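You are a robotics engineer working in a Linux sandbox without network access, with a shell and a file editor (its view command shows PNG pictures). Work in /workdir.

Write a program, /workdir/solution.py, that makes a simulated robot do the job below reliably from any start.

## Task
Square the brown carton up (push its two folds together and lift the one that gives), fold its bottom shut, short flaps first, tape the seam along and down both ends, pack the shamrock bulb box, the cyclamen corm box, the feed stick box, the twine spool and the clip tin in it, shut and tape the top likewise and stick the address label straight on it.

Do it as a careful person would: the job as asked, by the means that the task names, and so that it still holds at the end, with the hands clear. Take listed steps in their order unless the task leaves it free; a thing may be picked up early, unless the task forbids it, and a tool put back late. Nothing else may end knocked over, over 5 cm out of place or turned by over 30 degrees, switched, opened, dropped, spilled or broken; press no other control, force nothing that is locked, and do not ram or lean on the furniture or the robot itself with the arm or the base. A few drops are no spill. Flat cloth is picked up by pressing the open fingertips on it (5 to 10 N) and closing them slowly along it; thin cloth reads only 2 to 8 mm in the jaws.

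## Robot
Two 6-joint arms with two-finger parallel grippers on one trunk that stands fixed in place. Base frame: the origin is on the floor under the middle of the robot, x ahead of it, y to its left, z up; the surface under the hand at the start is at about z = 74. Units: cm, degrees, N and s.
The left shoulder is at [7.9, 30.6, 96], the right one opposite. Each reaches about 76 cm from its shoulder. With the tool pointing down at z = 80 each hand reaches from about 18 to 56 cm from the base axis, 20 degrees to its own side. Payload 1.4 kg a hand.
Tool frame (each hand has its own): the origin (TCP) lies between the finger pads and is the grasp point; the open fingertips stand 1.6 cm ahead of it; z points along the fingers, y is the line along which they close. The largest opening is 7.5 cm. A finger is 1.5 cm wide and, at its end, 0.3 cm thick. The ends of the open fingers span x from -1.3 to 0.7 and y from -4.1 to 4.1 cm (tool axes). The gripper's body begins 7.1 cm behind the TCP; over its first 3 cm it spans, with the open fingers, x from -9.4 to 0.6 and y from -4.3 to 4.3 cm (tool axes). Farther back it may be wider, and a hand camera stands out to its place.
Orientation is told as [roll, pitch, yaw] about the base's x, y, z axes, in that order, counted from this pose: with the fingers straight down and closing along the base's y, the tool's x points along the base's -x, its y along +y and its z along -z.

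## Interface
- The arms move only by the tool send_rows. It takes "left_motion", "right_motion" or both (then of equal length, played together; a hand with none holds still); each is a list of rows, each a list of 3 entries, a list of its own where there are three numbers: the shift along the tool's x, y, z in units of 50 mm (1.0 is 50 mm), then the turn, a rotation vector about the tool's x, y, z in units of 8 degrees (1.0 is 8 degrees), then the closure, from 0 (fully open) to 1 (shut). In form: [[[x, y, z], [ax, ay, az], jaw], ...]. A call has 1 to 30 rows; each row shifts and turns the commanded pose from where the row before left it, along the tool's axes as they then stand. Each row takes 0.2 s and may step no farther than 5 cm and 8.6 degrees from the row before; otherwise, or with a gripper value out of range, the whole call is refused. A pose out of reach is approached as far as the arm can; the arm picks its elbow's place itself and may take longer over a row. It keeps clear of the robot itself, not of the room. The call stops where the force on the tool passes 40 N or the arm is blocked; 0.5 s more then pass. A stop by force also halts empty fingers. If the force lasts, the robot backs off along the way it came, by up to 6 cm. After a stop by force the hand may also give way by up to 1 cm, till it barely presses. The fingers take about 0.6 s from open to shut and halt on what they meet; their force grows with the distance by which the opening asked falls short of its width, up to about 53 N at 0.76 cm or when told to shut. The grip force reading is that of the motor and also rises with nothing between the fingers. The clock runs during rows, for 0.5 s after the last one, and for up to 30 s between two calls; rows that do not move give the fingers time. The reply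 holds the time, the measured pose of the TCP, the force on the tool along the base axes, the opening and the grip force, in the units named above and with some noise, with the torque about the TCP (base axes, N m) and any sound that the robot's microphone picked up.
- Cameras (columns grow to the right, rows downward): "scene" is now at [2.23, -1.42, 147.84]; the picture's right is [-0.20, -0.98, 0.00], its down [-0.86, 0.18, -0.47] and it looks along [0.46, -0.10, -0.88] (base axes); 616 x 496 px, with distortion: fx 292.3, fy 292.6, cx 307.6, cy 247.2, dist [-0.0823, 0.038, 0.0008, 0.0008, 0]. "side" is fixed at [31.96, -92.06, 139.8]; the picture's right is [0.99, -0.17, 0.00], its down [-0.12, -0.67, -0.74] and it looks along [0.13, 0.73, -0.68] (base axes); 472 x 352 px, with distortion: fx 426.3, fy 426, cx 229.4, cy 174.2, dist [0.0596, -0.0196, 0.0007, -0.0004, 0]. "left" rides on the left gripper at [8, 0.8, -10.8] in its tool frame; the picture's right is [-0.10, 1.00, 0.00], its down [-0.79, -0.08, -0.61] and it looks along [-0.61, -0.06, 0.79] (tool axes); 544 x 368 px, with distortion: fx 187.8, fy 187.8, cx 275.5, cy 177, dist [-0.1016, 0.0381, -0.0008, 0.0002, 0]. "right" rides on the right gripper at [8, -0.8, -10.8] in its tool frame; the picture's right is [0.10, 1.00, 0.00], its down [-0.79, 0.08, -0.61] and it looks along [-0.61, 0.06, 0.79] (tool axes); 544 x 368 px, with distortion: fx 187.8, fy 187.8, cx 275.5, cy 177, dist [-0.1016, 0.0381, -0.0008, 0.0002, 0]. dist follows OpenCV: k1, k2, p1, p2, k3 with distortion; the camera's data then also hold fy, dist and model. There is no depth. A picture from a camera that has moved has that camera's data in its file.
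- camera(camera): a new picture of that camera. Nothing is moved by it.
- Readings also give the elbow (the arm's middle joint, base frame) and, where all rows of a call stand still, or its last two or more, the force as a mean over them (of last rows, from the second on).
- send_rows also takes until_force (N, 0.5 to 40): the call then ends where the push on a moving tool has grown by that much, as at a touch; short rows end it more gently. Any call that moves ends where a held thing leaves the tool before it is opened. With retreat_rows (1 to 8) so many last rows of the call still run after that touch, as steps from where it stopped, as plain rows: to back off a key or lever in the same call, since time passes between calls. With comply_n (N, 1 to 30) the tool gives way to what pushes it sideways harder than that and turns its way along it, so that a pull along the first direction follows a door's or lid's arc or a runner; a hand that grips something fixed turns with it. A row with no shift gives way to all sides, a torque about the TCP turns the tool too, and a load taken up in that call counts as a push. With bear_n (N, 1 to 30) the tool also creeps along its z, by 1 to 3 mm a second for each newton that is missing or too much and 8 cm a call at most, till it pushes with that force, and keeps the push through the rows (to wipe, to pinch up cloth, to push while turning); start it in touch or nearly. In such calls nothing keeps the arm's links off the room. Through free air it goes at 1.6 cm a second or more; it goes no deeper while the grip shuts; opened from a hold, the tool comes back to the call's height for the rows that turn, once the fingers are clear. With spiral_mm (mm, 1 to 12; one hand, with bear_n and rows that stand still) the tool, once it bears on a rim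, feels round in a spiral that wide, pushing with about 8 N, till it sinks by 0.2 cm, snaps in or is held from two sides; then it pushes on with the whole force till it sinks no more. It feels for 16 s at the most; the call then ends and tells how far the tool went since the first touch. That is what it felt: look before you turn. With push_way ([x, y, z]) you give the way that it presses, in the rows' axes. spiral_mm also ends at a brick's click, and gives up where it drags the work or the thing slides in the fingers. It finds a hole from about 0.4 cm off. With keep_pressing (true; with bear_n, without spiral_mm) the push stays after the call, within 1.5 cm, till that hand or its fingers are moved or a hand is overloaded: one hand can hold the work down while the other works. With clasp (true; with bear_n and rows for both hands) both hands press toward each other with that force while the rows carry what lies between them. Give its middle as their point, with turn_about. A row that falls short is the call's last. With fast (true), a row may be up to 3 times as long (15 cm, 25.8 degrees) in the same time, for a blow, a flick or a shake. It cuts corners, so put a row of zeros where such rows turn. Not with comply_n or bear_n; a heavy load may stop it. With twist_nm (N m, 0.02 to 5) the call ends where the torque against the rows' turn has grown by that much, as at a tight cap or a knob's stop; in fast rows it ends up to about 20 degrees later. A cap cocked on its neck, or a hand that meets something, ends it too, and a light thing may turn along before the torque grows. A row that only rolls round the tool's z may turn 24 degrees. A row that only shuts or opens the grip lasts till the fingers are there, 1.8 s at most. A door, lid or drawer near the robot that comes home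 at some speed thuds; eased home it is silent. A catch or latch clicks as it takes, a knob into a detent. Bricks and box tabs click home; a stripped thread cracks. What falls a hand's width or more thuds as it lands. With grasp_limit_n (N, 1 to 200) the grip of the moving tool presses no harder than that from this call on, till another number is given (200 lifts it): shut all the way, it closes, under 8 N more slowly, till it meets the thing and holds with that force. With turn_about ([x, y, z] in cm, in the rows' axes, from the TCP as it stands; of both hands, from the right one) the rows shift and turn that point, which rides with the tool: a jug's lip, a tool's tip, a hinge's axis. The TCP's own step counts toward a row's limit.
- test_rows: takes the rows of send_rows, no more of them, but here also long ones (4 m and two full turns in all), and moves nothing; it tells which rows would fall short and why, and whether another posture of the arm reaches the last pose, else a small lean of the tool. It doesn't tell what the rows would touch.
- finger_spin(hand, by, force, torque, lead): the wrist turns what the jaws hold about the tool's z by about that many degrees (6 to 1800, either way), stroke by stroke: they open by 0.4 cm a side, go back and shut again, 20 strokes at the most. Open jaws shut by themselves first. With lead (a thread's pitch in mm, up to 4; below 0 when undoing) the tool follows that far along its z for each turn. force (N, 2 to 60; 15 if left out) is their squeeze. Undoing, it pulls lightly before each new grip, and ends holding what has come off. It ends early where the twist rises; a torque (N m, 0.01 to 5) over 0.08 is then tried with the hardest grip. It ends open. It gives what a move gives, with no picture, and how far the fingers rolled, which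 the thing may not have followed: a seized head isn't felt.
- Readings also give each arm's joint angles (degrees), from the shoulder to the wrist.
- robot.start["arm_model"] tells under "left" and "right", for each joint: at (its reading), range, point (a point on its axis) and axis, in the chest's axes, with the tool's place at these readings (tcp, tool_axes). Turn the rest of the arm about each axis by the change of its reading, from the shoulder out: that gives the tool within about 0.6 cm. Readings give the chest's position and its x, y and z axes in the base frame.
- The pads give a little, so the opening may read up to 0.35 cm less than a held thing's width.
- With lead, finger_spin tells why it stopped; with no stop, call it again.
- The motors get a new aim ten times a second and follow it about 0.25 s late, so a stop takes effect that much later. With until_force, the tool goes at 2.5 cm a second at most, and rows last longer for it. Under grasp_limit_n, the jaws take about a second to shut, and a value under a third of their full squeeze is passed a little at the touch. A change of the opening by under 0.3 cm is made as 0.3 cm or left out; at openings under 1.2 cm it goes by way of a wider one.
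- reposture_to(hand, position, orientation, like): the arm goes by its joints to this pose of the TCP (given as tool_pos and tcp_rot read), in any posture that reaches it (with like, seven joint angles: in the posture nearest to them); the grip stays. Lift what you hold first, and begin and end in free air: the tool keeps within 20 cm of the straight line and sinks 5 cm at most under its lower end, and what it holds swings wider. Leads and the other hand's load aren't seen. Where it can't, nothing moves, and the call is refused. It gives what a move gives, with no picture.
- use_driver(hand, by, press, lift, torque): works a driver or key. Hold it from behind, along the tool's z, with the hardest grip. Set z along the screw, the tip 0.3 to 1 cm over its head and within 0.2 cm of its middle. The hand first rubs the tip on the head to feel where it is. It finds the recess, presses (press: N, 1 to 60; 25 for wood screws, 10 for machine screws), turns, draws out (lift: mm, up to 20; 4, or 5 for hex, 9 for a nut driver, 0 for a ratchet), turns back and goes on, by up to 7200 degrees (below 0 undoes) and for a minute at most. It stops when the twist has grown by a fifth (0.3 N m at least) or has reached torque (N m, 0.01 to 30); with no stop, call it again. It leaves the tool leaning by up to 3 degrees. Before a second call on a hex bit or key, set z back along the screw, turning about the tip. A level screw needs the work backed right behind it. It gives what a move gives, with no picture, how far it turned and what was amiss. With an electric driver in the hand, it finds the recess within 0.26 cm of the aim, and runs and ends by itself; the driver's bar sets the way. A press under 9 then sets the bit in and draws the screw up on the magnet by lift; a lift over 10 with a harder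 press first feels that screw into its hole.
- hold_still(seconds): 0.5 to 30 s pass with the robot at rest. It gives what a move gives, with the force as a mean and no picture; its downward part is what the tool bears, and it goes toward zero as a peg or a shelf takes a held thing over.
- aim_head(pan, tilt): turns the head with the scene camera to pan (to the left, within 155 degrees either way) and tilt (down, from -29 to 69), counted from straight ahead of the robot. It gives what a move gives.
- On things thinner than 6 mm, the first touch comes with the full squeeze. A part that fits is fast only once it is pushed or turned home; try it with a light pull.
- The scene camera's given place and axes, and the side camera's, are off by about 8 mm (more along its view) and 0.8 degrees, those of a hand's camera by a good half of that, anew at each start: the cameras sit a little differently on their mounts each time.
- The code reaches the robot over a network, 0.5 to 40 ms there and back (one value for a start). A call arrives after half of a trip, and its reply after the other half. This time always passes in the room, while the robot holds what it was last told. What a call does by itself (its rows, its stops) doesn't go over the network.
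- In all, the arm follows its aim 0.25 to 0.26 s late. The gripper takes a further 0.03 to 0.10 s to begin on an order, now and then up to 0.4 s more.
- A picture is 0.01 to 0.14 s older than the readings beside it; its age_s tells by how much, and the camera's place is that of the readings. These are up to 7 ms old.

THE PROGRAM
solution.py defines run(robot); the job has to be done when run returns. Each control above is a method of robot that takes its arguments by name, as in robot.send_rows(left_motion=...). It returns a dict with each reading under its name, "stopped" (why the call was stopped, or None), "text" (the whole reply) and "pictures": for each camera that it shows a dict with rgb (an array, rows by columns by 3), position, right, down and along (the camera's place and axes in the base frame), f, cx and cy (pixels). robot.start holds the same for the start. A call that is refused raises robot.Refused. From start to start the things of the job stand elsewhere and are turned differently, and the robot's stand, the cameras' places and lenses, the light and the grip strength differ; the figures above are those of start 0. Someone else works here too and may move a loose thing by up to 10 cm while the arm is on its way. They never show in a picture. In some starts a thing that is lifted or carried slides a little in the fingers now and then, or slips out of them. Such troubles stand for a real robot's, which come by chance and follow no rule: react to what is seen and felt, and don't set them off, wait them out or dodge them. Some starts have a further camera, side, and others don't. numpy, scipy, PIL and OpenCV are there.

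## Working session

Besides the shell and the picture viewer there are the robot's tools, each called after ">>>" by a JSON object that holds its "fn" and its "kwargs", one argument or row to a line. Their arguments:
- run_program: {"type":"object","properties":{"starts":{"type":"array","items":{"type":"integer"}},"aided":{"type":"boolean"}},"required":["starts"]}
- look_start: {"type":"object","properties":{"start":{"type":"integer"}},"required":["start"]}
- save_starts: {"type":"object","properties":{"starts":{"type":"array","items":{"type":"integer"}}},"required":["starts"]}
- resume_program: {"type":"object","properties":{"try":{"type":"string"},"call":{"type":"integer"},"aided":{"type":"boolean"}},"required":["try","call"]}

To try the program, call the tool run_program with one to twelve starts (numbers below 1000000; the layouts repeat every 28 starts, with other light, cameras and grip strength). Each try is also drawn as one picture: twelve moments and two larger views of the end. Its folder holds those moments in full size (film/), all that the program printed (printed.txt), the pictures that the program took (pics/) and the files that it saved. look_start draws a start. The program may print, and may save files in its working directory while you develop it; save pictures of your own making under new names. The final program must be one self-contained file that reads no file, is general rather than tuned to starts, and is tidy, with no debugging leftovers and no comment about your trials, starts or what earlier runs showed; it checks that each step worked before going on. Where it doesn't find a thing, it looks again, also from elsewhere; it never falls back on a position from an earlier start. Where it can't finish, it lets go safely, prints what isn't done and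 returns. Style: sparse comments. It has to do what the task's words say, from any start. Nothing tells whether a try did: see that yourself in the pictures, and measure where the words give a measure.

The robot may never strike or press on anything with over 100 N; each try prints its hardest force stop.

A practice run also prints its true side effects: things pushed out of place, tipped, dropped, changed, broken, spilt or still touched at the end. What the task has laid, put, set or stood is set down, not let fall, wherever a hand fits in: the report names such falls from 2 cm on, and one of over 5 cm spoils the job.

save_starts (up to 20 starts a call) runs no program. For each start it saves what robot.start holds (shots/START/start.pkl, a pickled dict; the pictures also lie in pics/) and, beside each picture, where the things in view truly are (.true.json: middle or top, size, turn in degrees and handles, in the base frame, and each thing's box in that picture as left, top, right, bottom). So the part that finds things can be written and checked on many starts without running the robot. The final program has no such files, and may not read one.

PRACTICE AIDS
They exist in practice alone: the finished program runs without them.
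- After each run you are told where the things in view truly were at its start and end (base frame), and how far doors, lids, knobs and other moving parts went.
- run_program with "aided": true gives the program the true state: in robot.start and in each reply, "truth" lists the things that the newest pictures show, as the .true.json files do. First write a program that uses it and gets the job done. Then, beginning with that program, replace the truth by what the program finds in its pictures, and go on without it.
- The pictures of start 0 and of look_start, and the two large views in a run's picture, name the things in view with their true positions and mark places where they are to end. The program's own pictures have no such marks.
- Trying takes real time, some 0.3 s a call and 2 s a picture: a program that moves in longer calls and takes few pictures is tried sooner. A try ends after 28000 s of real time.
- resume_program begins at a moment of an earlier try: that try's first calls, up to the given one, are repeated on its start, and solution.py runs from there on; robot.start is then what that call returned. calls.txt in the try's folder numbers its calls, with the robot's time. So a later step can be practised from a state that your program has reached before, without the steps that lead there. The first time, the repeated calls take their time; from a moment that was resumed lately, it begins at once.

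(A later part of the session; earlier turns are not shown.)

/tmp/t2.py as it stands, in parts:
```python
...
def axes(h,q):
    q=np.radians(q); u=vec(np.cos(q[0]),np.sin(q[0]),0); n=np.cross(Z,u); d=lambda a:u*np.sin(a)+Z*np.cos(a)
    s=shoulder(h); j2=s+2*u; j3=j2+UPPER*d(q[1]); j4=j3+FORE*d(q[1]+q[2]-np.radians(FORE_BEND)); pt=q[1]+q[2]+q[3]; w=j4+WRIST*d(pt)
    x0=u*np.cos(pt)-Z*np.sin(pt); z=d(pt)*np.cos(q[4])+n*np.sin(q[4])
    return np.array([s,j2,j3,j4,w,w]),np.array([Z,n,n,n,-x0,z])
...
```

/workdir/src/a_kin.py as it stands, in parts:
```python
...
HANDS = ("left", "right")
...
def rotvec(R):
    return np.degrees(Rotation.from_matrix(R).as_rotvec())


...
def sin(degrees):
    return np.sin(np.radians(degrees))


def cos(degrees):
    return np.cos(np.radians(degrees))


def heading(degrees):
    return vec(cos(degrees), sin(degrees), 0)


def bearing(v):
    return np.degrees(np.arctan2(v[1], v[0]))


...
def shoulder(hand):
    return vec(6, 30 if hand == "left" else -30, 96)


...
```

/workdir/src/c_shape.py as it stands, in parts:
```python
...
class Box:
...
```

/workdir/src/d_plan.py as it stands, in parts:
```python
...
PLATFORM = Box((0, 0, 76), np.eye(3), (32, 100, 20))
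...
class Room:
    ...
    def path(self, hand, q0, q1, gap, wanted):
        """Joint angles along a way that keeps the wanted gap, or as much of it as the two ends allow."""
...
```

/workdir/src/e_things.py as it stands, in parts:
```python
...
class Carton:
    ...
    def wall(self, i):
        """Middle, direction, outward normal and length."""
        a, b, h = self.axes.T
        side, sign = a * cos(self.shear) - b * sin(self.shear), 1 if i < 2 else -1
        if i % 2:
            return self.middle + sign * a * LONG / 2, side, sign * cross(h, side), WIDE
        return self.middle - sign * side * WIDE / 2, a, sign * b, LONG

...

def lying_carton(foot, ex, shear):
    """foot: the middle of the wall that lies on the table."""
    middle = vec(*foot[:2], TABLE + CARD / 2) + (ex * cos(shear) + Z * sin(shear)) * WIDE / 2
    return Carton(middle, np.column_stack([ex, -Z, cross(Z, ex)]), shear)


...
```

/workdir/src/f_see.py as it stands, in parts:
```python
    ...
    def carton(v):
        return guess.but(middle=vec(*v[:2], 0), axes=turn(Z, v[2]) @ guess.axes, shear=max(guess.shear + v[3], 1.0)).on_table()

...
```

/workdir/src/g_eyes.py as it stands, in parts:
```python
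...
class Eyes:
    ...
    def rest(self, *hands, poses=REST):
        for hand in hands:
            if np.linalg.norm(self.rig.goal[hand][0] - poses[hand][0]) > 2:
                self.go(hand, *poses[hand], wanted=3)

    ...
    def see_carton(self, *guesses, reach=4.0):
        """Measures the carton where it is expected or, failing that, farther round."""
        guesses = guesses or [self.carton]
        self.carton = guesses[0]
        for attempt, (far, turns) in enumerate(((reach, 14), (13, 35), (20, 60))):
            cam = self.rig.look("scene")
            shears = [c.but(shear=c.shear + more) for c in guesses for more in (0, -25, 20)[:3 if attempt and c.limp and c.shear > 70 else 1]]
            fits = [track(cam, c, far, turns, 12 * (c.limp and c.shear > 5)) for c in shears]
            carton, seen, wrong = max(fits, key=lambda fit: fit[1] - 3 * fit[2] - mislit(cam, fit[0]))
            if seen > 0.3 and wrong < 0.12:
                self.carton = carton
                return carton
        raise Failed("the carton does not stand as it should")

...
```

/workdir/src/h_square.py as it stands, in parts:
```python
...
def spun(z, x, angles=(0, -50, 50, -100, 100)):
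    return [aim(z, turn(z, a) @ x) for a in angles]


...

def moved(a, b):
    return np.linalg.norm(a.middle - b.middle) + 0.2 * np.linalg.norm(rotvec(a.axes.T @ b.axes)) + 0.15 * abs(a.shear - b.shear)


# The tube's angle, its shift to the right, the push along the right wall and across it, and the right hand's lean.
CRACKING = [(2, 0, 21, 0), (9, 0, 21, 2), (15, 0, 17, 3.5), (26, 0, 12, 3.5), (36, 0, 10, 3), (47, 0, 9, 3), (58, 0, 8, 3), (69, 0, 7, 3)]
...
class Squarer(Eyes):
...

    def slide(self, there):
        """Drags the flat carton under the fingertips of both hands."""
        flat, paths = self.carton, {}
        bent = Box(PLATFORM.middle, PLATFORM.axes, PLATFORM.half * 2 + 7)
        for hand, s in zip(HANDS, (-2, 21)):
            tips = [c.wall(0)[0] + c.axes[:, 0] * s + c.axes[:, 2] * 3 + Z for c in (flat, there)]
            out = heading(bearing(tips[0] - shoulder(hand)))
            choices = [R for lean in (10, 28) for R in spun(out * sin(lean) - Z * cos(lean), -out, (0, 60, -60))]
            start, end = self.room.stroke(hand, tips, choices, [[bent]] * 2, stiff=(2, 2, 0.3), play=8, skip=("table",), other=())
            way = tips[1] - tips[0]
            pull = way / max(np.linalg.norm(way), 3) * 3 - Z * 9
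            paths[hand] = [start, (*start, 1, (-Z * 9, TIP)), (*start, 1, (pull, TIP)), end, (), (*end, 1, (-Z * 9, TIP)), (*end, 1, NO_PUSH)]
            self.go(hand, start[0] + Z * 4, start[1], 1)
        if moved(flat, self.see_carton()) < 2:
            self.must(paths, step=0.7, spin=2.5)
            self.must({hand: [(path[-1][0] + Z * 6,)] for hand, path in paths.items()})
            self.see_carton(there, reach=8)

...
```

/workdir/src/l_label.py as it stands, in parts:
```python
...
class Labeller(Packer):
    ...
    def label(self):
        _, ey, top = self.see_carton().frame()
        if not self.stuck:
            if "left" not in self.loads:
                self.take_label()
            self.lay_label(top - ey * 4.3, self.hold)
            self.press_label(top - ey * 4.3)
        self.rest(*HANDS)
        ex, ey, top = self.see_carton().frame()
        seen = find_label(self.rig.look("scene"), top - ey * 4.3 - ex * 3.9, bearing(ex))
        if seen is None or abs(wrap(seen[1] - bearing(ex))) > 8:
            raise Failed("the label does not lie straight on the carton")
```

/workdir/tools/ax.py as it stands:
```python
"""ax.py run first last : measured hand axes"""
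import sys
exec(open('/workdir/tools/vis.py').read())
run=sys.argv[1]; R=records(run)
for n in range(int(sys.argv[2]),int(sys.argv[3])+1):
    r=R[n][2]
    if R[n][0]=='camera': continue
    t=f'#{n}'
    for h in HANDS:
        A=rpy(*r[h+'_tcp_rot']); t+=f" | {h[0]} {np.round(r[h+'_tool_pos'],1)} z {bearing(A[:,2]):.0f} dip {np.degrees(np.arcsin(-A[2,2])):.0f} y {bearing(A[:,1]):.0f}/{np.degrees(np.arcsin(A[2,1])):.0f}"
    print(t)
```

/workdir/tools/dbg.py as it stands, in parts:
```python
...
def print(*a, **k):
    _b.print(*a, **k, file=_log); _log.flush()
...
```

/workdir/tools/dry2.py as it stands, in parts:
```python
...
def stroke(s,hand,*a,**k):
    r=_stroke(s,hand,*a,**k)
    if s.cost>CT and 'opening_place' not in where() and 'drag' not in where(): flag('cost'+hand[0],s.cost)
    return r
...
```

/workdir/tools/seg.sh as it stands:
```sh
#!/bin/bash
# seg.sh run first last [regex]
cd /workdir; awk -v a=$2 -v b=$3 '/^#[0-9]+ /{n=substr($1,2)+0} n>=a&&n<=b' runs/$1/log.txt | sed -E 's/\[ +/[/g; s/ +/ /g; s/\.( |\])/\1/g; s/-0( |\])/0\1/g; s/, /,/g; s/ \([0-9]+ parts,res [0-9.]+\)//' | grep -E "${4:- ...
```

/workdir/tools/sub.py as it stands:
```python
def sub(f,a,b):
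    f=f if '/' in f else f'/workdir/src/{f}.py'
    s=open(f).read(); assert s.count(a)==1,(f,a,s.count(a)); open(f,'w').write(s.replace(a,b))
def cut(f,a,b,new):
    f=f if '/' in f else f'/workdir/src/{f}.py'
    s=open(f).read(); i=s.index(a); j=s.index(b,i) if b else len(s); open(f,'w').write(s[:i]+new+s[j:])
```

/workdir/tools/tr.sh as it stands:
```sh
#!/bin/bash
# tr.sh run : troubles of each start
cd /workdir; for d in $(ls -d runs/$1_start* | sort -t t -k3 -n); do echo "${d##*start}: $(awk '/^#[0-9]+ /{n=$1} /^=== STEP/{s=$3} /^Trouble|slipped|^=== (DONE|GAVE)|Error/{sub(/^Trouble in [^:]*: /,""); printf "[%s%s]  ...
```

```bash
cd /workdir; tools/tr.sh 104; W=170 tools/seg.sh 104_start6 40 125 'SEE.*carton|^ carton|Trouble|>>|slide' | sed -E 's/ flaps.*//'
```

```text
0: [7#346] a move was cut short: stopped in row 8 (right hand): the arm was block [7#356] the carton does not stand as it should. [7#367] the carton does not stand as it should. [7#378] the carton does not stand as it should. [7#389] the carton does not stand as it should. [7#398] === GAVE UP packing 
2: [5#217] the tape gun has slipped from the right hand. [9#552] the carton does not stand as it should. [10#635] a move was cut short: stopped in row 5 (left hand): the held thing lef [10#647] the carton does not stand as it should. [10#658] the carton does not stand as it should. [10#669] the carton does not stand as it should. [10#680] the carton does not stand as it should. [10#689] === GAVE UP shutting and taping the top 
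3: [12#508] === DONE at call 508 clock 1303 
6: [1#60] the carton does not stand as it should. [1#77] the carton does not stand as it should. [1#94] the carton does not stand as it should. [1#117] the carton does not stand as it should. [12#575] === DONE at call 575 clock 1431 
7: [10#473] the carton did not come to its place. [10#546] the carton did not come to its place. [10#608] the carton did not come to its place. [10#670] the carton did not come to its place. [10#732] the carton slid away under the far flap. [10#739] === GAVE UP shutting and taping the top 
8: [10#529] the carton did not come to its place. [10#590] the carton did not come to its place. [10#651] the carton did not come to its place. [10#712] the carton did not come to its place. [10#773] the carton did not come to its place. [10#781] === GAVE UP shutting and taping the top 
9: [12#506] === DONE at call 506 clock 1274 
11: [1#79] the carton does not stand as it should. [7#397] the feed stick box has slipped from the right hand. [11#529] the tape gun has slipped from the right hand. [12#577] === DONE at call 577 clock 1466 
13: [1#123] the carton does not open. [12#635] === DONE at call 635 clock 1583 
17: [10#479] the tape did not take on the wall. [10#556] the carton did not come to its place. [10#617] the carton did not come to its place. [12#755] === DONE at call 755 clock 1761 
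20: [2#203] the carton did not come to its place. [2#265] the carton did not come to its place. [2#327] the carton did not come to its place. [2#389] the carton did not come to its place. [2#451] the carton did not come to its place. [2#456] === GAVE UP standing the carton up 
22: [12#531] === DONE at call 531 clock 1346 
#59 143s go<slide | l p[36.7 -22.4 80.6] e[0 0.3 0 ] a0 F[-4 7 0] o0.0
#60 147s go<slide | r p[44 -45.1 80.7] e[-0.4 0 0 ] a0 F[-4 2 1] o0.0
Trouble in squaring the carton: the carton does not stand as it should.
#67 SEE see_tube<find_carton carton [37.9 -35 74.5] way -70.5 shear 2 fits 0.29/0.01 0.30/0.01 0.30/0.00 0.36/0.01 0.36/0.01 0.14/0.17 0.21/0.22 0.26/0.09
 carton [38.2 -35 74.8] moved[0.3 0 0.3] turned[0 0 0] shear 2
#73 SEE see_tube<find_carton carton [38 -35 74.5] way -70.9 shear 2 fits 0.63/0.02 0.63/0.02 0.61/0.02 0.41/0.30 0.28/0.18
 carton [38.3 -35 74.7] moved[0.3 0 0.2] turned[-1 1 0] shear 2
#76 184s go<slide | l p[37.1 -23 80.7] e[0.1 0.2 0.2] a0 F[-4 9 0] o0.0
#77 189s go<slide | r p[44.4 -45.4 80.7] e[-0.2 0.1 0 ] a0 F[0 0 2] o0.0
Trouble in squaring the carton: the carton does not stand as it should.
#84 SEE see_tube<find_carton carton [37.9 -35 74.5] way -70.4 shear 2 fits 0.28/0.00 0.28/0.01 0.28/0.00 0.34/0.01 0.34/0.01 0.43/0.20 0.22/0.22 0.29/0.20
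 carton [38.2 -35 74.8] moved[0.4 0 0.3] turned[0 0 -1] shear 2
#90 SEE see_tube<find_carton carton [37.6 -34 74.7] way -71.0 shear 3 fits 0.64/0.02 0.64/0.02 0.64/0.01 0.42/0.36 0.36/0.32
 carton [38.3 -35 74.7] moved[0.7 -1 0 ] turned[-1 1 0] shear 2
#93 226s go<slide | l p[36.3 -22 81 ] e[-0.2 0.3 0.4] a0 F[-5 8 0] o0.0
#94 231s go<slide | r p[44.1 -44.5 80.6] e[-0.1 0.1 -0.1] a0 F[-1 -1 0] o0.0
Trouble in squaring the carton: the carton does not stand as it should.
#101 SEE see_tube<find_carton carton [37.9 -35 74.5] way -70.5 shear 2 fits 0.29/0.01 0.29/0.01 0.29/0.01 0.33/0.00 0.35/0.00 0.16/0.16 0.20/0.21 0.27/0.08
 carton [38.2 -35 74.8] moved[0.3 0 0.3] turned[0 0 0] shear 2
#107 SEE see_tube<find_carton carton [38 -35 74.5] way -70.9 shear 2 fits 0.62/0.01 0.62/0.01 0.27/0.45 0.45/0.24 0.27/0.17
 carton [38.3 -35 74.7] moved[0.3 0 0.2] turned[-1 1 0] shear 2
#110 268s go<slide | l p[36.7 -23 81 ] e[-0.2 0.3 0.4] a0 F[-4 9 1] o0.0
#111 272s go<slide | r p[44.6 -45.5 80.9] e[0 0 0.1] a1 F[2 -2 0] o0.0
#114 SEE slide<open_up carton [37.9 -35 74.5] way -70.4 shear 2 fits 0.30/0.02 0.29/0.00 0.30/0.00
 carton [38.2 -35 74.8] moved[0.3 0 0.3] turned[0 0 0] shear 2
#116 280s slide<open_up | l p[38.2 -23.6 77 ] e[0.5 0.4 0.4] a1 F[2 -5 0] o0.0 | r p[39.6 -47.5 77.1] e[1 0.1 0.4] a2 F[1 0 4] o0.0
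#117 281s slide<open_up | l p[37.6 -23.6 82.1] e[-0.1 0.4 -0.5] a1 F[3 -5 -2] o0.0 | r p[38.7 -47.2 82.7] e[0.1 0.3 -0.1] a1 F[0 0 0] o0.0
Trouble in squaring the carton: the carton does not stand as it should.
```

```bash
cd /workdir; grep -h "SEE.* carton" runs/104_start*/log.txt | python3 -c "
import sys,re,collections
d=collections.defaultdict(list)
for l in sys.stdin:
    m=re.match(r'#\d+ SEE (\S*) carton.*fits (.*)',l)
    f=[tuple(map(float,x.split('/'))) for x in m[2].split()]
    b=max(f,key=lambda x:x[0]-3*x[1]); d[m[1]].append(b)
for k,v in d.items():
    s=sorted(x[0] for x in v); w=sorted(x[1] for x in v); print(k,len(v),'seen',s[:5],s[len(s)//2],'wrong',w[-4:])
"; W=170 tools/seg.sh 104_start11 50 95 'SEE.*carton|^ carton|Trouble|>>' | sed -E 's/ flaps.*//'; sed -n '/^def refine/,/^def plan_view/p;/^def borders/,/^def misses/p' src/f_see.py
```

```text
square<open_up 15 seen [0.5, 0.52, 0.58, 0.59, 0.65] 0.73 wrong [0.0, 0.01, 0.02, 0.03]
see_tube<square 27 seen [0.61, 0.61, 0.61, 0.66, 0.68] 0.73 wrong [0.05, 0.06, 0.06, 0.08]
carry<bring 295 seen [0.49, 0.5, 0.5, 0.5, 0.51] 0.73 wrong [0.06, 0.06, 0.06, 0.1]
carry<stand 68 seen [0.57, 0.59, 0.63, 0.63, 0.64] 0.77 wrong [0.05, 0.05, 0.05, 0.06]
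fold_short<fold_flaps 21 seen [0.49, 0.5, 0.51, 0.54, 0.54] 0.64 wrong [0.02, 0.03, 0.03, 0.05]
take_flap<fold_near 21 seen [0.48, 0.51, 0.53, 0.54, 0.57] 0.67 wrong [0.02, 0.02, 0.04, 0.05]
fold_near<fold_flaps 21 seen [0.47, 0.48, 0.5, 0.54, 0.55] 0.63 wrong [0.03, 0.03, 0.04, 0.04]
take_flap<hold_shut 22 seen [0.48, 0.59, 0.6, 0.61, 0.61] 0.68 wrong [0.04, 0.05, 0.07, 0.09]
hold_shut<tape_seam 41 seen [0.47, 0.5, 0.5, 0.5, 0.5] 0.62 wrong [0.01, 0.03, 0.04, 0.04]
tape_seam<attempt 18 seen [0.53, 0.65, 0.68, 0.69, 0.69] 0.76 wrong [0.01, 0.02, 0.03, 0.03]
pack<attempt 53 seen [0.59, 0.6, 0.61, 0.61, 0.62] 0.83 wrong [0.0, 0.0, 0.01, 0.01]
find_carton<let_go 22 seen [0.4, 0.41, 0.5, 0.51, 0.51] 0.59 wrong [0.01, 0.02, 0.04, 0.05]
slide<open_up 34 seen [0.3, 0.32, 0.34, 0.36, 0.41] 0.52 wrong [0.0, 0.02, 0.02, 0.04]
see_tube<find_carton 10 seen [0.34, 0.35, 0.36, 0.51, 0.51] 0.62 wrong [0.01, 0.02, 0.02, 0.03]
find_carton<recover 19 seen [0.51, 0.51, 0.52, 0.59, 0.66] 0.8 wrong [0.02, 0.02, 0.02, 0.03]
label<attempt 14 seen [0.77, 0.77, 0.79, 0.8, 0.8] 0.8 wrong [0.0, 0.0, 0.02, 0.02]
#76 SEE slide<open_up carton [49.5 -29.5 74.5] way -78.6 shear 2 fits 0.47/0.04
 carton [48.5 -28.6 74.7] moved[-1 0.9 0.2] turned[0 -1 0] shear 2
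Trouble in squaring the carton: the carton does not stand as it should.
#94 SEE see_tube<find_carton carton [40.5 -26.5 74.5] way -94.1 shear 2 fits 0.21/0.05 0.06/0.18 0.06/0.21 0.27/0.07 0.27/0.07 0.14/0.22 0.26/0.06 0.06/0.24 0.28/0.06 0.2
 carton [39.6 -25.5 74.7] moved[-0.9 1 0.2] turned[-1 -2 0] shear 2
def borders(cam, solids, inside, outside, reach, step):
    """Finds the step from one colour to the other within some pixels of the outline."""
    weights, pixels, normals = outline(cam, solids, step)
    if not len(pixels):
        return weights, pixels, normals, 0
    span = np.arange(-reach - 5, reach + 5.1, 0.5)
    lines = pixels[:, None] + normals[:, None] * span[:, None]
    kernel = np.r_[np.ones(6), np.zeros(9)][None] / 6
    match = np.minimum(cv2.filter2D(sample(inside, lines), -1, kernel), cv2.filter2D(sample(outside, lines), -1, kernel[:, ::-1]))
    match *= np.abs(span) <= reach
    blend = cv2.filter2D(sample(outside, lines) - sample(inside, lines), -1, np.sign(np.arange(-4.0, 5))[None]) / 8
    rows, at = np.arange(len(pixels)), np.argmax((match > 0.7) * (2 + blend - 0.4 * np.abs(span) / reach), 1)
    found = match[rows, at] > 0.7
    colours = sample(cam.smooth, lines)[rows[:, None], np.clip(at[:, None] + np.arange(-6, 7), 0, len(span) - 1)]
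    before, after = colours[:, :2].mean(1, keepdims=True), colours[:, -2:].mean(1, keepdims=True)
    shares = ((colours - after) * (before - after)).sum(2) / (((before - after) ** 2).sum(2) + 1e-6)
    offsets = span[at] + 0.5 * (np.clip(shares[:, 2:-2], 0, 1).sum(1) - 4.5)
    return weights[found], (pixels + normals * offsets[:, None])[found], normals[found], len(pixels)


def misses(cam, solids, border):
def refine(cams, shape, guess, inside, spread, reaches=(5, 3, 2), step=0.5, outside=("table",)):
    """Fits the shape's values to its borders with the ground. Gives them, their deviations and the share of the outline seen."""
    values, spread = np.array(guess, float), np.array(spread, float)
    masks = [(cam.mask(*inside) & ~own_hand(cam), cam.mask(*outside) & ~cam.mask(*inside)) for cam in cams]
    for reach in reaches:
        found = [borders(cam, shape(values), *pair, reach, step) for cam, pair in zip(cams, masks)]
        for scale in (0.5 * reach, 0.25 * reach):
            trials = [shape(values + change) for change in np.vstack([0 * spread, np.diag(spread) * 0.002])]
            r, *moved = (np.concatenate([misses(cam, solids, border) for cam, border in zip(cams, found)]) for solids in trials)
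            J = (np.array(moved) - r).T / 0.002
            weights = 0.5 / (1 + (r / scale) ** 2) ** 2
            cover = np.linalg.inv((J.T * weights) @ J + np.eye(len(values)))
            values = values - spread * (cover @ ((J.T * weights) @ r + (values - guess) / spread))
    return values, spread * np.sqrt(np.diag(cover)), (np.abs(r) < 1.2).sum() / max(1, sum(border[3] for border in found))


def plan_view(cam, image, middle, half, z, cell):
```

```bash
cd /workdir; python3 - <<'E'
import sys; sys.path.insert(0,'tools')
from sub import *
sub('g_eyes','''            if seen > 0.3 and wrong < 0.12:''','''            if seen > (0.18 if moved(guesses[0], carton) < 2 else 0.3) and wrong < 0.12:''')
sub('h_square','''def moved(a, b):
    return np.linalg.norm(a.middle - b.middle) + 0.2 * np.linalg.norm(rotvec(a.axes.T @ b.axes)) + 0.15 * abs(a.shear - b.shear)


''','')
sub('e_things','''def lying_carton(''','''def moved(a, b):
    return np.linalg.norm(a.middle - b.middle) + 0.2 * np.linalg.norm(rotvec(a.axes.T @ b.axes)) + 0.15 * abs(a.shear - b.shear)


def lying_carton(''')
sub('h_square','''            self.see_carton(there, reach=8)''','''            self.rest(*HANDS)
            self.see_carton(there, reach=8)''')
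E
W=200 tools/seg.sh 104_start13 20 175 'SEE.*carton|^ carton|Trouble|>>|slide' | sed -E 's/ flaps.*//; s/moved.*shear/shear/; s/ fits.*//'
```

```text
#75 194s go<slide | l p[55.6 -25.9 80.5] e[-0.3 -0.1 0.5] a0 F[7 -5 -3] o0.0
#76 201s go<slide | r p[53.2 -49.7 81 ] e[0 0 0.2] a0 F[-4 3 0] o0.0
#77 SEE slide<open_up carton [52.9 -37.5 74.5] way -100.0 shear 2
 carton [53.1 -36.8 74.7] shear 2
#79 209s slide<open_up | l p[49.1 -26.2 76.9] e[0.5 0 0.6] a1 F[6 -7 -2] o0.0 | r p[45.9 -49.6 77 ] e[0.7 0 0.3] a2 F[1 0 0] o0.0
#80 210s slide<open_up | l p[48.8 -26 82 ] e[0.2 0.3 -0.3] a1 F[6 -7 -3] o0.0 | r p[45.3 -49.2 82.4] e[0.1 0.4 -0.3] a1 F[-1 1 -2] o0.0
#81 SEE slide<open_up carton [48.2 -36.9 74.5] way -104.9 shear 2
 carton [48.5 -36.7 74.7] shear 2
#82 215s go<slide | l p[52.8 -26.5 80.5] e[-0.1 0 0.5] a0 F[-6 8 2] o0.0
#83 216s go<slide | r p[47.7 -49.5 80.9] e[0 -0.1 0.2] a0 F[-5 3 0] o0.0
#84 SEE slide<open_up carton [48.2 -36.8 74.5] way -104.7 shear 2
 carton [48.4 -36.7 74.7] shear 2
#85 223s slide<open_up | l p[49.2 -26.2 76.8] e[0.3 -0.1 0.5] a2 F[-1 0 0] o0.0 | r p[47.1 -49.6 77 ] e[0.9 0 0.3] a2 F[0 1 0] o0.0
#86 224s slide<open_up | l p[48.8 -25.8 81.6] e[0 0.3 -0.7] a0 F[-5 6 1] o0.0 | r p[46.3 -49.2 82.4] e[0.1 0.3 -0.3] a1 F[0 -1 -1] o0.0
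#87 SEE slide<open_up carton [48.2 -36.8 74.5] way -105.2 shear 2
 carton [48.4 -36.7 74.7] shear 2
#88 229s go<slide | l p[52.8 -26.4 80.7] e[-0.1 0 0.7] a0 F[3 -4 -2] o0.0
#89 230s go<slide | r p[47.4 -49.4 81 ] e[-0.2 0 0.2] a0 F[-6 4 1] o0.0
#90 SEE slide<open_up carton [48.2 -36.8 74.5] way -105.1 shear 2
 carton [48.4 -36.7 74.7] shear 2
#91 236s slide<open_up | l p[49.3 -26.1 76.9] e[0.4 0 0.6] a1 F[5 -8 -2] o0.0 | r p[47.1 -49.5 77 ] e[0.9 0 0.3] a2 F[0 0 1] o0.0
#92 237s slide<open_up | l p[48.8 -25.8 81.6] e[-0.1 0.2 -0.7] a1 F[-8 7 1] o0.0 | r p[46.3 -49.3 82.5] e[0 0.3 -0.3] a1 F[1 0 -2] o0.0
#93 SEE slide<open_up carton [48.1 -36.8 74.5] way -105.2 shear 2
 carton [48.4 -36.7 74.7] shear 2
#94 242s go<slide | l p[52.8 -26.4 80.5] e[0 0 0.5] a0 F[-6 6 2] o0.0
#95 243s go<slide | r p[47.4 -49.3 80.9] e[-0.2 0 0.2] a0 F[-3 2 0] o0.0
#96 SEE slide<open_up carton [48.1 -36.8 74.5] way -105.2 shear 2
 carton [48.4 -36.7 74.7] shear 2
#97 249s slide<open_up | l p[49.2 -26.1 76.8] e[0.3 -0.1 0.5] a1 F[4 -4 0] o0.0 | r p[46.8 -49.5 77.1] e[0.6 0 0.3] a1 F[3 -1 1] o0.0
#98 250s slide<open_up | l p[48.8 -25.8 81.6] e[-0.1 0.3 -0.7] a1 F[-3 6 -1] o0.0 | r p[46.2 -49.2 82.4] e[0 0.3 -0.3] a1 F[4 -2 -1] o0.0
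#99 SEE slide<open_up carton [48.1 -36.8 74.5] way -105.3 shear 2
 carton [48.4 -36.8 74.7] shear 2
#100 255s go<slide | l p[52.8 -26.4 80.8] e[0 0 0.7] a0 F[2 -1 0] o0.0
#101 256s go<slide | r p[47.3 -49.3 80.9] e[-0.2 0 0.2] a0 F[-3 1 0] o0.0
#102 SEE slide<open_up carton [48.1 -36.8 74.5] way -105.3 shear 2
 carton [48.4 -36.8 74.7] shear 2
#103 262s slide<open_up | l p[49.2 -26.1 76.8] e[0.4 -0.1 0.5] a1 F[1 0 0] o0.0 | r p[46.6 -49.4 77 ] e[0.4 0.2 0.3] a1 F[4 -2 -1] o0.0
#104 263s slide<open_up | l p[49 -25.8 81.6] e[0.1 0.3 -0.7] a1 F[-6 6 1] o0.0 | r p[46.3 -49.3 82.5] e[0.1 0.2 -0.3] a0 F[2 -1 -2] o0.0
#105 SEE slide<open_up carton [48.1 -36.8 74.5] way -105.8 shear 2
 carton [48.3 -36.7 74.7] shear 2
#106 269s go<slide | l p[52.7 -26.6 80.5] e[-0.1 -0.1 0.5] a0 F[-6 6 1] o0.0
#107 270s go<slide | r p[47.2 -49.4 81 ] e[-0.1 0 0.2] a0 F[-3 1 -1] o0.0
#108 SEE slide<open_up carton [48.1 -36.8 74.5] way -105.8 shear 2
 carton [48.3 -36.7 74.7] shear 2
#109 276s slide<open_up | l p[49.4 -26 76.8] e[0.5 0.1 0.5] a1 F[-4 4 1] o0.0 | r p[46.8 -49.5 77 ] e[0.6 0.1 0.2] a1 F[-2 1 0] o0.0
#110 277s slide<open_up | l p[49 -25.8 81.8] e[0.1 0.3 -0.5] a1 F[-1 2 -1] o0.0 | r p[46.4 -49.3 82.4] e[0.1 0.3 -0.4] a1 F[-1 0 -1] o0.0
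#111 SEE slide<open_up carton [48.2 -36.9 74.5] way -106.5 shear 2
 carton [48.3 -36.7 74.7] shear 2
#112 282s go<slide | l p[52.9 -26.4 80.4] e[-0.2 0.1 0.3] a0 F[-3 4 1] o0.0
#113 283s go<slide | r p[47.2 -49.4 80.9] e[-0.1 0 0.2] a0 F[-5 2 1] o0.0
#114 SEE slide<open_up carton [48.1 -36.8 74.5] way -106.1 shear 2
 carton [48.3 -36.7 74.7] shear 2
#115 289s slide<open_up | l p[49.5 -26.1 76.7] e[0.4 0.1 0.5] a1 F[-3 4 2] o0.0 | r p[47 -49.6 77 ] e[0.6 0.1 0.3] a1 F[-1 1 0] o0.0
#116 290s slide<open_up | l p[49.2 -26 82.2] e[0.2 0.1 -0.1] a0 F[6 -7 0] o0.0 | r p[46.5 -49.4 82.4] e[0 0.3 -0.4] a1 F[-4 3 -1] o0.0
#117 SEE slide<open_up carton [47.9 -36.8 74.5] way -105.2 shear 2
 carton [48.2 -36.8 74.7] shear 2
#118 295s go<slide | l p[52.4 -26.5 80.5] e[-0.2 -0.1 0.4] a0 F[0 2 1] o0.0
#119 296s go<slide | r p[47.2 -49.3 80.9] e[-0.1 0.1 0.2] a0 F[-2 1 0] o0.0
#120 SEE slide<open_up carton [47.9 -36.8 74.5] way -105.1 shear 2
 carton [48.1 -36.7 74.7] shear 2
#121 302s slide<open_up | l p[48.9 -26.1 76.8] e[0.3 -0.1 0.5] a1 F[3 -4 0] o0.0 | r p[46.7 -49.4 77 ] e[0.7 0.1 0.3] a1 F[-1 0 0] o0.0
#122 303s slide<open_up | l p[48.7 -25.8 81.8] e[0 0.3 -0.5] a1 F[8 -8 -2] o0.0 | r p[46.1 -49.1 82.4] e[0.1 0.5 -0.4] a1 F[0 0 -2] o0.0
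#123 SEE slide<open_up carton [47.9 -37 74.5] way -105.7 shear 2
 carton [48.1 -36.7 74.7] shear 2
Trouble in squaring the carton: the carton does not open.
#127 SEE see_tube<find_carton carton [47.8 -36.9 74.5] way -105.2 shear 2
 carton [48.1 -36.7 74.7] shear 2
#133 SEE see_tube<find_carton carton [47.8 -37.4 74.5] way -105.4 shear 2
 carton [48.2 -36.6 74.6] shear 2
#136 343s go<slide | l p[52.8 -26.6 80.2] e[0.1 0.2 0.3] a1 F[4 -4 -2] o0.0
#137 348s go<slide | r p[47.1 -50 80.9] e[0 0 0.2] a0 F[-6 3 1] o0.0
#138 SEE slide<open_up carton [47.9 -36.9 74.5] way -105.6 shear 2
 carton [48.1 -36.7 74.7] shear 2
#140 356s slide<open_up | l p[49.2 -26.4 76.8] e[0.5 0.1 0.5] a1 F[-1 1 1] o0.0 | r p[46.9 -50.4 77 ] e[1.1 -0.2 0.3] a2 F[1 0 1] o0.0
#141 357s slide<open_up | l p[49 -26.1 82 ] e[0.4 0.4 -0.2] a1 F[5 -8 -2] o0.0 | r p[45.9 -49.9 82.2] e[0.1 0.3 -0.5] a0 F[0 1 -1] o0.0
#142 SEE slide<open_up carton [47.1 -36.9 74.5] way -101.4 shear 2
 carton [47.3 -36.8 74.7] shear 2
#146 SEE square<open_up carton [47 -37.4 74.5] way -101.5 shear 2
 carton [47.3 -36.8 74.7] shear 2
#161 SEE see_tube<square carton [47.7 -35.1 74.4] way -102.7 shear 2
 carton [48 -34.4 74.7] shear 2
#163 412s go<slide | l p[52.3 -24.3 80.8] e[0.2 0.3 0.6] a0 F[5 -5 -2] o0.0
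#164 416s go<slide | r p[47.8 -47.7 80.7] e[0.2 0 -0.1] a1 F[-4 2 0] o0.0
#165 SEE slide<open_up carton [47.8 -34.7 74.4] way -102.3 shear 2
 carton [47.9 -34.5 74.7] shear 2
#166 422s slide<open_up | l p[48.6 -24.1 76.8] e[0.5 0.2 0.4] a1 F[-6 8 2] o0.0 | r p[46.1 -47.8 77 ] e[0.7 0 0.2] a1 F[0 1 -1] o0.0
#167 423s slide<open_up | l p[48.3 -23.9 81.9] e[0.2 0.4 -0.5] a1 F[6 -8 -2] o0.0 | r p[45.4 -47.5 82.2] e[0.1 0.3 -0.5] a0 F[0 2 -1] o0.0
#168 SEE slide<open_up carton [45.8 -34.9 74.5] way -100.9 shear 2
 carton [46.2 -34.4 74.7] shear 2
#171 SEE square<open_up carton [45.8 -35 74.5] way -101.0 shear 2
 carton [46.2 -34.3 74.7] shear 2
```

```bash
cd /workdir; python3 tools/ax.py 104_start13 78 80;  python3 tools/ax.py 104_start13 84 86; python3 tools/ax.py 104_start13 166 166; for r in 104_start6 104_start11 104_start20 104_start22 104_start17 104_start7 104_start8 104_start9 104_start0 104_start2 104_start3; do echo $r; W=140 tools/seg.sh $r 0 200 'SEE slide|[0-9]s slide' | sed -E 's/ fits.*//; s/ F\[[^]]*\] o[0-9.]+//g'; done
```

```text
#78 | l [ 54.7 -25.   75.2] z -35 dip 34 y 157/-56 | r [ 51.4 -50.9  77.6] z -26 dip 72 y 69/-2
#79 | l [ 49.9 -26.   76.2] z -42 dip 44 y 150/-45 | r [ 46.1 -50.8  78. ] z -25 dip 72 y 70/-1
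#80 | l [ 49.6 -25.7  81.4] z -43 dip 45 y 150/-44 | r [ 45.5 -50.4  83.3] z -25 dip 73 y 70/-1
#85 | l [ 50.  -25.9  76.1] z -43 dip 44 y 151/-46 | r [ 47.3 -50.7  78. ] z -26 dip 71 y 67/-1
#86 | l [ 49.6 -25.5  81. ] z -43 dip 45 y 150/-44 | r [ 46.5 -50.4  83.3] z -27 dip 73 y 67/-1
#166 | l [ 49.3 -23.8  76.2] z -44 dip 50 y 149/-39 | r [ 46.4 -48.8  77.9] z -25 dip 72 y 69/-1
104_start6
#114 SEE slide<open_up carton [37.9 -35 74.5] way -70.4 shear 2
#116 280s slide<open_up | l p[38.2 -23.6 77 ] e[0.5 0.4 0.4] a1 | r p[39.6 -47.5 77.1] e[1 0.1 0.4] a2
#117 281s slide<open_up | l p[37.6 -23.6 82.1] e[-0.1 0.4 -0.5] a1 | r p[38.7 -47.2 82.7] e[0.1 0.3 -0.1] a1
104_start11
#76 SEE slide<open_up carton [49.5 -29.5 74.5] way -78.6 shear 2
#78 207s slide<open_up | l p[42.8 -14.6 76.9] e[0.5 -0.1 0.3] a1 | r p[40.3 -38 77 ] e[0.9 -0.3 0.2] a2
#79 208s slide<open_up | l p[42.6 -14.3 82.2] e[0.2 0.2 -0.4] a1 | r p[39.3 -37.8 82.5] e[-0.1 -0.1 -0.3] a0
104_start20
#73 SEE slide<open_up carton [46.8 -40.5 74.5] way -66.9 shear 2
#75 192s slide<open_up | l p[45.7 -28.8 76.9] e[0.5 0.3 0.5] a1 | r p[47.5 -52.9 77.2] e[1 0 0.4] a2
#76 193s slide<open_up | l p[45.4 -28.7 82.1] e[0.2 0.4 -0.2] a1 | r p[46.4 -52.5 82.2] e[0 0.3 -0.5] a1
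#77 SEE slide<open_up carton [44.9 -41.2 74.5] way -84.6 shear 2
#80 SEE slide<open_up carton [44.9 -41.2 74.5] way -84.7 shear 2
#81 205s slide<open_up | l p[43 -29.3 76.8] e[0.7 0.1 0.4] a1 | r p[45.8 -53.3 77.3] e[1 -0.2 0.5] a2
#82 206s slide<open_up | l p[42.6 -29.2 82 ] e[0.3 0.2 -0.4] a1 | r p[44.8 -52.8 82.2] e[0 0.2 -0.5] a1
#83 SEE slide<open_up carton [42.5 -40.9 74.5] way -85.5 shear 2
104_start22
104_start17
#50 SEE slide<open_up carton [39.9 -32.9 74.5] way -65.4 shear 2
#52 135s slide<open_up | l p[38.7 -21.7 77 ] e[0.2 0 0.4] a1 | r p[40.4 -45.4 77.1] e[1 -0.1 0.4] a2
#53 136s slide<open_up | l p[38.6 -21.3 82 ] e[0.2 0.4 -0.6] a0 | r p[39.3 -45.1 82.4] e[-0.1 0.2 -0.4] a1
#54 SEE slide<open_up carton [38.4 -33.6 74.5] way -78.8 shear 2
104_start7
104_start8
#72 SEE slide<open_up carton [51.5 -23.7 74.5] way -67.2 shear 2
#74 182s slide<open_up | l p[46.6 -9.8 77 ] e[0.1 -0.5 0.4] a1 | r p[44.3 -32.8 77 ] e[0.8 -0.2 0.2] a2
#75 182s slide<open_up | l p[46.4 -9.2 82 ] e[-0.1 0.1 -0.6] a0 | r p[43.4 -32.8 82.5] e[-0.2 -0.2 -0.3] a1
#76 SEE slide<open_up carton [45.6 -21.8 74.5] way -85.1 shear 2
#79 SEE slide<open_up carton [45.5 -21.8 74.5] way -84.4 shear 2
#81 200s slide<open_up | l p[48 -7.8 76.9] e[0.1 -0.4 0.2] a1 | r p[45.6 -30.9 76.9] e[1 -0.5 0.2] a2
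#82 201s slide<open_up | l p[47.8 -7.1 82.2] e[-0.1 0.3 -0.6] a1 | r p[44.3 -30.7 82.2] e[-0.4 -0.3 -0.6] a1
#83 SEE slide<open_up carton [44.4 -18.9 74.5] way -95.4 shear 2
104_start9
#70 SEE slide<open_up carton [39.2 -27.2 74.5] way -73.5 shear 2
#72 171s slide<open_up | l p[39.4 -12.3 77 ] e[0.2 -0.1 0.3] a1 | r p[40.4 -35.5 76.9] e[0.5 -0.2 0.2] a1
#73 172s slide<open_up | l p[39.4 -12.2 82.4] e[0.1 0 -0.3] a1 | r p[39.8 -35.4 82.5] e[-0.1 0 -0.3] a1
#74 SEE slide<open_up carton [37.5 -24.3 74.5] way -86.0 shear 2
104_start0
104_start2
104_start3
```

```bash
cd /workdir; python3 - <<'E'
import sys; sys.path.insert(0,'tools')
from sub import *
cut('h_square','''    def slide(self, there):''','''            pull = way /''','''    def dragging(self, hand, ends, s, t):
        """A cost, the poses of an upright fingertip on the flat carton at both ends of its way, and its shift."""
        tips = [c.wall(0)[0] + c.axes[:, 0] * s + c.axes[:, 2] * t + Z for c in ends]
        out, bent = heading(bearing(tips[0] - shoulder(hand))), Box(PLATFORM.middle, PLATFORM.axes, PLATFORM.half * 2 + 7)
        choices = [R for lean in (10, 28) for R in spun(out * sin(lean) - Z * cos(lean), -out, (0, 60, -60))]
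        poses = self.room.stroke(hand, tips, choices, [[bent]] * 2, stiff=(2, 2, 0.3), play=8, skip=("table",), other=())
        return self.room.cost - 0.1 * t, *poses, tips[1] - tips[0]

    def slide(self, there):
        """Drags the flat carton under the fingertips of both hands."""
        flat, paths = self.carton, {}
        for hand, spots in zip(HANDS, ([(-2, 3), (-5, -3), (-8, -9)], [(21, 3), (21, -5)])):
            _, start, end, way = min((self.dragging(hand, (flat, there), *spot) for spot in spots), key=lambda option: option[0])
''')
E
sed -n '/def dragging/,/def square/p' src/h_square.py; sed -n '1,200p' tools/dry2.py | head -80
```

```text
    def dragging(self, hand, ends, s, t):
        """A cost, the poses of an upright fingertip on the flat carton at both ends of its way, and its shift."""
        tips = [c.wall(0)[0] + c.axes[:, 0] * s + c.axes[:, 2] * t + Z for c in ends]
        out, bent = heading(bearing(tips[0] - shoulder(hand))), Box(PLATFORM.middle, PLATFORM.axes, PLATFORM.half * 2 + 7)
        choices = [R for lean in (10, 28) for R in spun(out * sin(lean) - Z * cos(lean), -out, (0, 60, -60))]
        poses = self.room.stroke(hand, tips, choices, [[bent]] * 2, stiff=(2, 2, 0.3), play=8, skip=("table",), other=())
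        return self.room.cost - 0.1 * t, *poses, tips[1] - tips[0]

    def slide(self, there):
        """Drags the flat carton under the fingertips of both hands."""
        flat, paths = self.carton, {}
        for hand, spots in zip(HANDS, ([(-2, 3), (-5, -3), (-8, -9)], [(21, 3), (21, -5)])):
            _, start, end, way = min((self.dragging(hand, (flat, there), *spot) for spot in spots), key=lambda option: option[0])
            pull = way / max(np.linalg.norm(way), 3) * 3 - Z * 9
            paths[hand] = [start, (*start, 1, (-Z * 9, TIP)), (*start, 1, (pull, TIP)), end, (), (*end, 1, (-Z * 9, TIP)), (*end, 1, NO_PUSH)]
            self.go(hand, start[0] + Z * 4, start[1], 1)
        if moved(flat, self.see_carton()) < 2:
            self.must(paths, step=0.7, spin=2.5)
            self.must({hand: [(path[-1][0] + Z * 6,)] for hand, path in paths.items()})
            self.rest(*HANDS)
            self.see_carton(there, reach=8)

    def square(self):
"""Kinematic dry run of the whole job with ideal perception: dry2.py layouts [-v] [upto step]"""
import sys,time,traceback
exec(open('/workdir/tools/vis.py').read())
TB=pickle.load(open('/workdir/tools/tables.pkl','rb'))
GUNS={1:(53.9,-45,-4),2:(61,-69,-14),9:(50,-55,7),13:(50,-69,10),20:(47,-73,29),23:(49,-53,29),4:(50,-49,10),5:(50,-49,10),14:(50,-49,10)}
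import os
if os.path.exists('/workdir/tools/guns.txt'): GUNS.update({int(l.split()[0]):tuple(map(float,l.split()[1:4])) for l in open('/workdir/tools/guns.txt')})
V='-v' in sys.argv
class Fake:
    def __init__(s,start): s.start=dict(start); s.at={}; s.rows=0; s.calls=0
    def send_rows(s,**k):
        r=dict(J.rig.last); r.update(stopped=None,text=''); s.calls+=1
        for h in HANDS:
            if h+'_motion' in k:
                p,R=s.at.get(h) or J.rig.cmd[h]; p=p.copy()
                for d,w,j in k[h+'_motion']:
                    p=p+R@np.array(d)*5; R=R@from_rotvec(np.array(w)*8)
                s.at[h]=(p,R); r[h+'_tool_pos']=p; r[h+'_tcp_rot']=to_rpy(R); r[h+'_opening']=max(7.5*(1-j),J.width if j==1 else 0); n=len(k[h+'_motion'])
        s.rows+=n; return r
    def hold_still(s,seconds): return J.rig.last
    def aim_head(s,pan,tilt): return J.rig.last
def where():
    return '/'.join([f.name for f in traceback.extract_stack() if f.filename=='<string>' and f.name not in ('must','follow','travel','stroke','approach','roll','go','<genexpr>','<listcomp>','play')][-2:])
def flag(kind,v):
    k=(STEP,where(),kind); FL[k]=max(FL.get(k,0),v)
class Dry(Job):
    width=0
    def survey(s):
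        L=layout(N); tb=TB[N][0].copy(); tb[1]={12:30,27:35}.get(N,tb[1]); s.table=tb=np.round(tb/5)*5; fl=true_flat(N); s.carton=lying_carton(fl,heading(fl[2]),2)
        po=poster_box(TB[N][1] if N in (1,2,9,13,20,23) else vec(tb[0]+43,tb[1]-60,0))
        s.room.boxes={"table":table_box(*tb,8),"poster":Box(po.middle+po.axes[:,0],po.axes,po.half*2+(3,2,2))}
        t=L['address label']; s.feeder=vec(*t['centre'][:2],t['yaw']+90); s.room.boxes.update(feeder_boxes(s.feeder,7.5))
        g=vec(*fl[:2],0)+heading(fl[2])*43+heading(fl[2]+90)*5
        s.gun=vec(*GUNS.get(N,(min(g[0],60),g[1],np.clip(fl[2]+100,-15,29)))); s.room.boxes.update(gun_boxes(s.gun))
        for k in ITEMS: s.note(Item(k,L[k]['centre'],L[k]['yaw'],ITEMS[k][1]))
        s.rest(*HANDS,poses=ASIDE)
    def seek(s,name,*a): s.width=ITEMS[name][1][1] if name in ITEMS else 2.3
    def see_gun(s,*a): return True
    def see_carton(s,*g,**k): s.carton=g[0] if g else s.carton; return s.carton
    def relay(s,item,*a):
        Job.relay(s,item,*a); NOTE.append(f"{item.name[:2]}>{s.items[item.name].middle[0]:.0f},{s.items[item.name].middle[1]:.0f}")
exec(open('/workdir/tools/dry_more.py').read())
Rig.look=lambda s,n:None
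_stroke=Room.stroke
def stroke(s,hand,*a,**k):
    r=_stroke(s,hand,*a,**k)
    if s.cost>CT and 'opening_place' not in where() and 'drag' not in where(): flag('cost'+hand[0],s.cost)
    return r
Room.stroke=stroke; CT=12
_play=Rig.play
def play(s,tracks,options):
    for h,t in tracks.items():
        for p,R,j,push in t[::2]+t[-1:]:
            c=s.arms[h].command(p,R,push); r=reachable(h,*c,push[1]); e=np.linalg.norm(rotvec(c[1].T@r[1]))+5*np.linalg.norm(c[0]+c[1]@push[1]-r[0]-r[1]@push[1])
            if e>4: flag('reach'+h[0],e)
            pts=np.vstack([*hand_points(round(max(7.5*(1-j),0),1)),J.room.held[h]])@R.T+p
            for k,b in J.room.boxes.items():
                d=b.distance(pts).min()
                if d<0.1 and k!='table' and not (k.startswith('gun') and 'gun' in where()) and not (k.startswith('feeder l') and 'label' in where()) and not (k.startswith('item') and (where().endswith('drag') or np.linalg.norm((b.middle-p)[:2])<2.5 or where().endswith(('stow','stow/release')))): flag('hit'+h[0]+' '+k.replace('item ','')[:8],0.3-d)
    return _play(s,tracks,options)
Rig.play=play
upto=int(sys.argv[2]) if len(sys.argv)>2 and sys.argv[2].isdigit() else 99
for N in eval(sys.argv[1]):
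    fake=Fake(pickle.load(open(f'/workdir/shots/{N}/start.pkl','rb'))); J=Dry(fake); FL={}; NOTE=[]; t0=time.time(); err=''
    try:
        for STEP,(name,f) in enumerate(J.steps()[:upto]): f(); NOTE+=['|'] if STEP==1 else []
    except Exception as e: err=f'FAIL {STEP} {e} '+'/'.join(f.name for f in traceback.extract_tb(e.__traceback__)[1:]) if isinstance(e,Failed) else traceback.format_exc()
    print(f"{N}: r{J.roll_spot} s{J.spot} p{J.pack_spot} {' '.join(NOTE)} {time.time()-t0:.0f}s",err)
    if FL: print('    ','; '.join(f"{k[0]}:{k[1]} {k[2]} {v:.{1 if v<5 else 0}f}" for k,v in FL.items()),flush=True)
```

```bash
cd /workdir; W=210 tools/seg.sh 104_start17 455 500 | grep -v "^ carton" | sed -E 's/<tape_seam|<attempt//'
```

```text
#455 1133s leave_flap<hold_shut | l p[34.7 -15.3 86.2] e[0.1 0.5 0.3] a3 F[0 2 0] o1.25
#456 1135s leave_flap<hold_shut | l p[30.9 -13 86.1] e[0.3 0.6 -0.4] a2 F[0 -3 -2] o1.25
#457 1138s hold_shut | r p[45.2 -29 85.7] e[0.2 -0.6 -0.3] a1 F[-3 2 14] o0.0
#458 SEE hold_shut carton [39.5 -26.3 79.3] way -55.9 shear 90 fits 0.67/0.00
#459 1142s go<approach | l p[28.8 -15.2 94.3] e[0.5 0.9 0.5] a2 F[0 2 -1] o7.51
#461 1151s hold_shut | l p[35.1 -16.8 85.7] e[1.5 1.7 -0.2] a1 F[2 0 11] o7.48
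#462 1154s hold_shut | r p[47.5 -31.8 92.5] e[0.2 -0.1 -0.4] a7 F[-5 2 -2] o0.0
#463 1156s bear_down<hold_shut | l p[35.7 -16.9 85.7] e[0.4 0.1 -0.4] a1 F[-6 4 14] o7.51
#464 SEE hold_shut carton [39.3 -26.1 79.3] way -55.4 shear 90 fits 0.68/0.00
#465 1160s go<take_gun | r p[44.3 -60.3 86 ] e[0.1 -0.1 -0.5] a1 F[1 0 0] o5.6
#466 SEE gun by right: [43.5 -67.5 -110.7] TRUE [44.4,-68.0,76.9] y-111.0 t0
#467 1162s take_gun | r p[44.6 -61.1 76.9] e[0.4 -0.2 0.3] a0 F[-2 2 0] o5.6
#468 1163s take_gun | r p[44.5 -61.1 76.8] e[0.3 -0.2 0.2] a0 F[2 -1 1] o2.17
#469 1165s take_gun | r p[44.2 -61.2 80.7] e[0 -0.2 -0.9] a1 F[1 0 -5] o2.17
#470 1170s go<tape | r p[53.8 -46.3 98.3] e[0.3 -0.1 -0.6] a1 F[5 -6 -5] o2.17
#471 1171s tape | r p[51.9 -44 98.6] e[0.4 -0.6 -0.3] a0 F[3 -3 -4] o2.17 | l p[35.7 -16.9 85.7] e[0.4 0.1 -0.4] a1 F[-2 1 16] o7.51
#472 1174s tape | r p[51.6 -43.6 102.5] e[0.1 -0.3 0 ] a1 F[5 -7 -4] o2.2 | l p[35.7 -17 85.8] e[0.5 0 -0.3] a1 F[-4 4 15] o7.51
#473 1178s tape | r p[52.6 -44.9 99.2] e[0.3 -0.4 0.2] a0 F[0 1 -3] o2.17 | l p[35.7 -16.9 85.7] e[0.4 0.1 -0.4] a1 F[-2 2 14] o7.48
#474 1179s tape | r p[51.9 -44 98.6] e[0.4 -0.6 -0.4] a1 F[1 -3 -3] o2.17 | l p[35.7 -16.9 85.7] e[0.4 0.1 -0.4] a1 F[-2 1 14] o7.48
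#475 1182s tape | r p[51.5 -43.4 102.1] e[0 -0.1 -0.3] a3 F[2 -6 -5] o2.23 | l p[35.8 -17 85.8] e[0.5 0 -0.3] a2 F[-4 5 15] o7.48
#476 1186s tape | r p[52.5 -44.8 99.3] e[0.1 -0.3 0.3] a1 F[0 0 -2] o2.17 | l p[35.6 -16.9 85.7] e[0.4 0.1 -0.4] a2 F[-1 1 14] o7.48
#477 1187s tape | r p[51.7 -44.1 98.9] e[0.2 -0.7 -0.1] a1 F[1 -1 -4] o2.17 | l p[35.6 -16.9 85.7] e[0.4 0.1 -0.4] a2 F[-1 1 15] o7.48
#478 1190s tape | r p[51.2 -43.1 101.8] e[-0.3 0.2 -0.6] a4 F[6 -7 -6] o2.29 | l p[36.3 -17.6 85.8] e[1 -0.6 -0.2] a3 F[-5 6 12] o7.51
#479 1194s tape | r p[52.6 -44.8 99.2] e[0.2 -0.2 0.2] a0 F[0 -1 -4] o2.17 | l p[36.1 -17.5 85.7] e[0.8 -0.5 -0.3] a3 F[-1 0 14] o7.51
Trouble in shutting and taping the top: the tape did not take on the wall.
#480 1195s let_go<recover | l p[36.5 -17.6 87.1] e[0.4 -0.1 1.4] a3 F[0 0 6] o7.51 | r p[52.6 -45.1 99.1] e[0 -0.3 0 ] a0 F[-3 5 -5] o2.17
#481 1197s let_go<recover | l p[35.8 -16.9 89.5] e[0.2 0 0 ] a3 F[0 -1 0] o7.51
#482 SEE find_carton<let_go carton [39.2 -25.9 79.3] way -55.5 shear 90 fits 0.60/0.05 0.28/0.16 0.52/0.17
#483 1202s go<lay_gun | r p[44.3 -61.1 80.5] e[0 -0.1 -0.1] a1 F[-3 2 -2] o2.17
#484 1203s lay_gun<let_go | r p[44.5 -62.3 78.4] e[0.3 -1.3 1.8] a3 F[1 0 -1] o2.17
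#485 1204s lay_gun<let_go | r p[44.4 -62 77.7] e[0.2 -1.1 1.1] a3 F[0 -1 1] o2.17
#486 1205s lay_gun<let_go | r p[44.4 -61.5 77.1] e[0.2 -0.5 0.5] a1 F[1 -1 0] o5.57
#487 1206s lay_gun<let_go | r p[44.4 -61.2 86.2] e[0 -0.7 -0.3] a1 F[6 -3 -1] o5.57
#488 SEE gun by right: [43.3 -68.6 -110.3] TRUE [44.0,-69.3,76.9] y-110.0 t0
#490 1217s go<rest | l p[27.7 47 100.8] e[1.7 1 -1.2] a2 F[-2 -1 -3] o7.51
#491 1222s go<rest | r p[24.4 -52.8 103.1] e[0.4 -0.8 0.1] a1 F[1 -2 1] o5.57
#492 1225s go<rest | l p[21.8 55 100.8] e[1.8 1 -1.2] a2 F[-1 -1 -1] o7.51
#493 1227s go<rest | r p[17.4 -58.4 101.3] e[0.4 -0.4 0.3] a1 F[0 2 -1] o5.57
#494 SEE find_carton<recover carton [39.2 -26 79.3] way -55.7 shear 90 fits 0.88/0.01 0.38/0.17 0.42/0.15
#495 SEE gun by scene: [43.1 -68.9 -108.2] TRUE [44.0,-69.3,76.9] y-110.0 t0
#496 1230s go<rest | l p[27.5 46.9 100.6] e[1.5 0.9 -1.4] a2 F[1 1 2] o7.51
#497 1235s go<take_gun | r p[44.2 -61.3 86.4] e[0.2 -0.3 0 ] a1 F[5 -2 -1] o5.57
#498 SEE gun by right: [43.3 -70.1 -108.3] TRUE [44.0,-69.3,76.9] y-110.0 t0
#499 1237s take_gun<move_gun | r p[43.9 -63.9 77.4] e[0.2 -0.4 0.4] a1 F[-3 1 2] o5.57
#500 1238s take_gun<move_gun | r p[43.7 -63.9 77.3] e[0 -0.4 0.3] a1 F[-3 2 1] o2.17
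```

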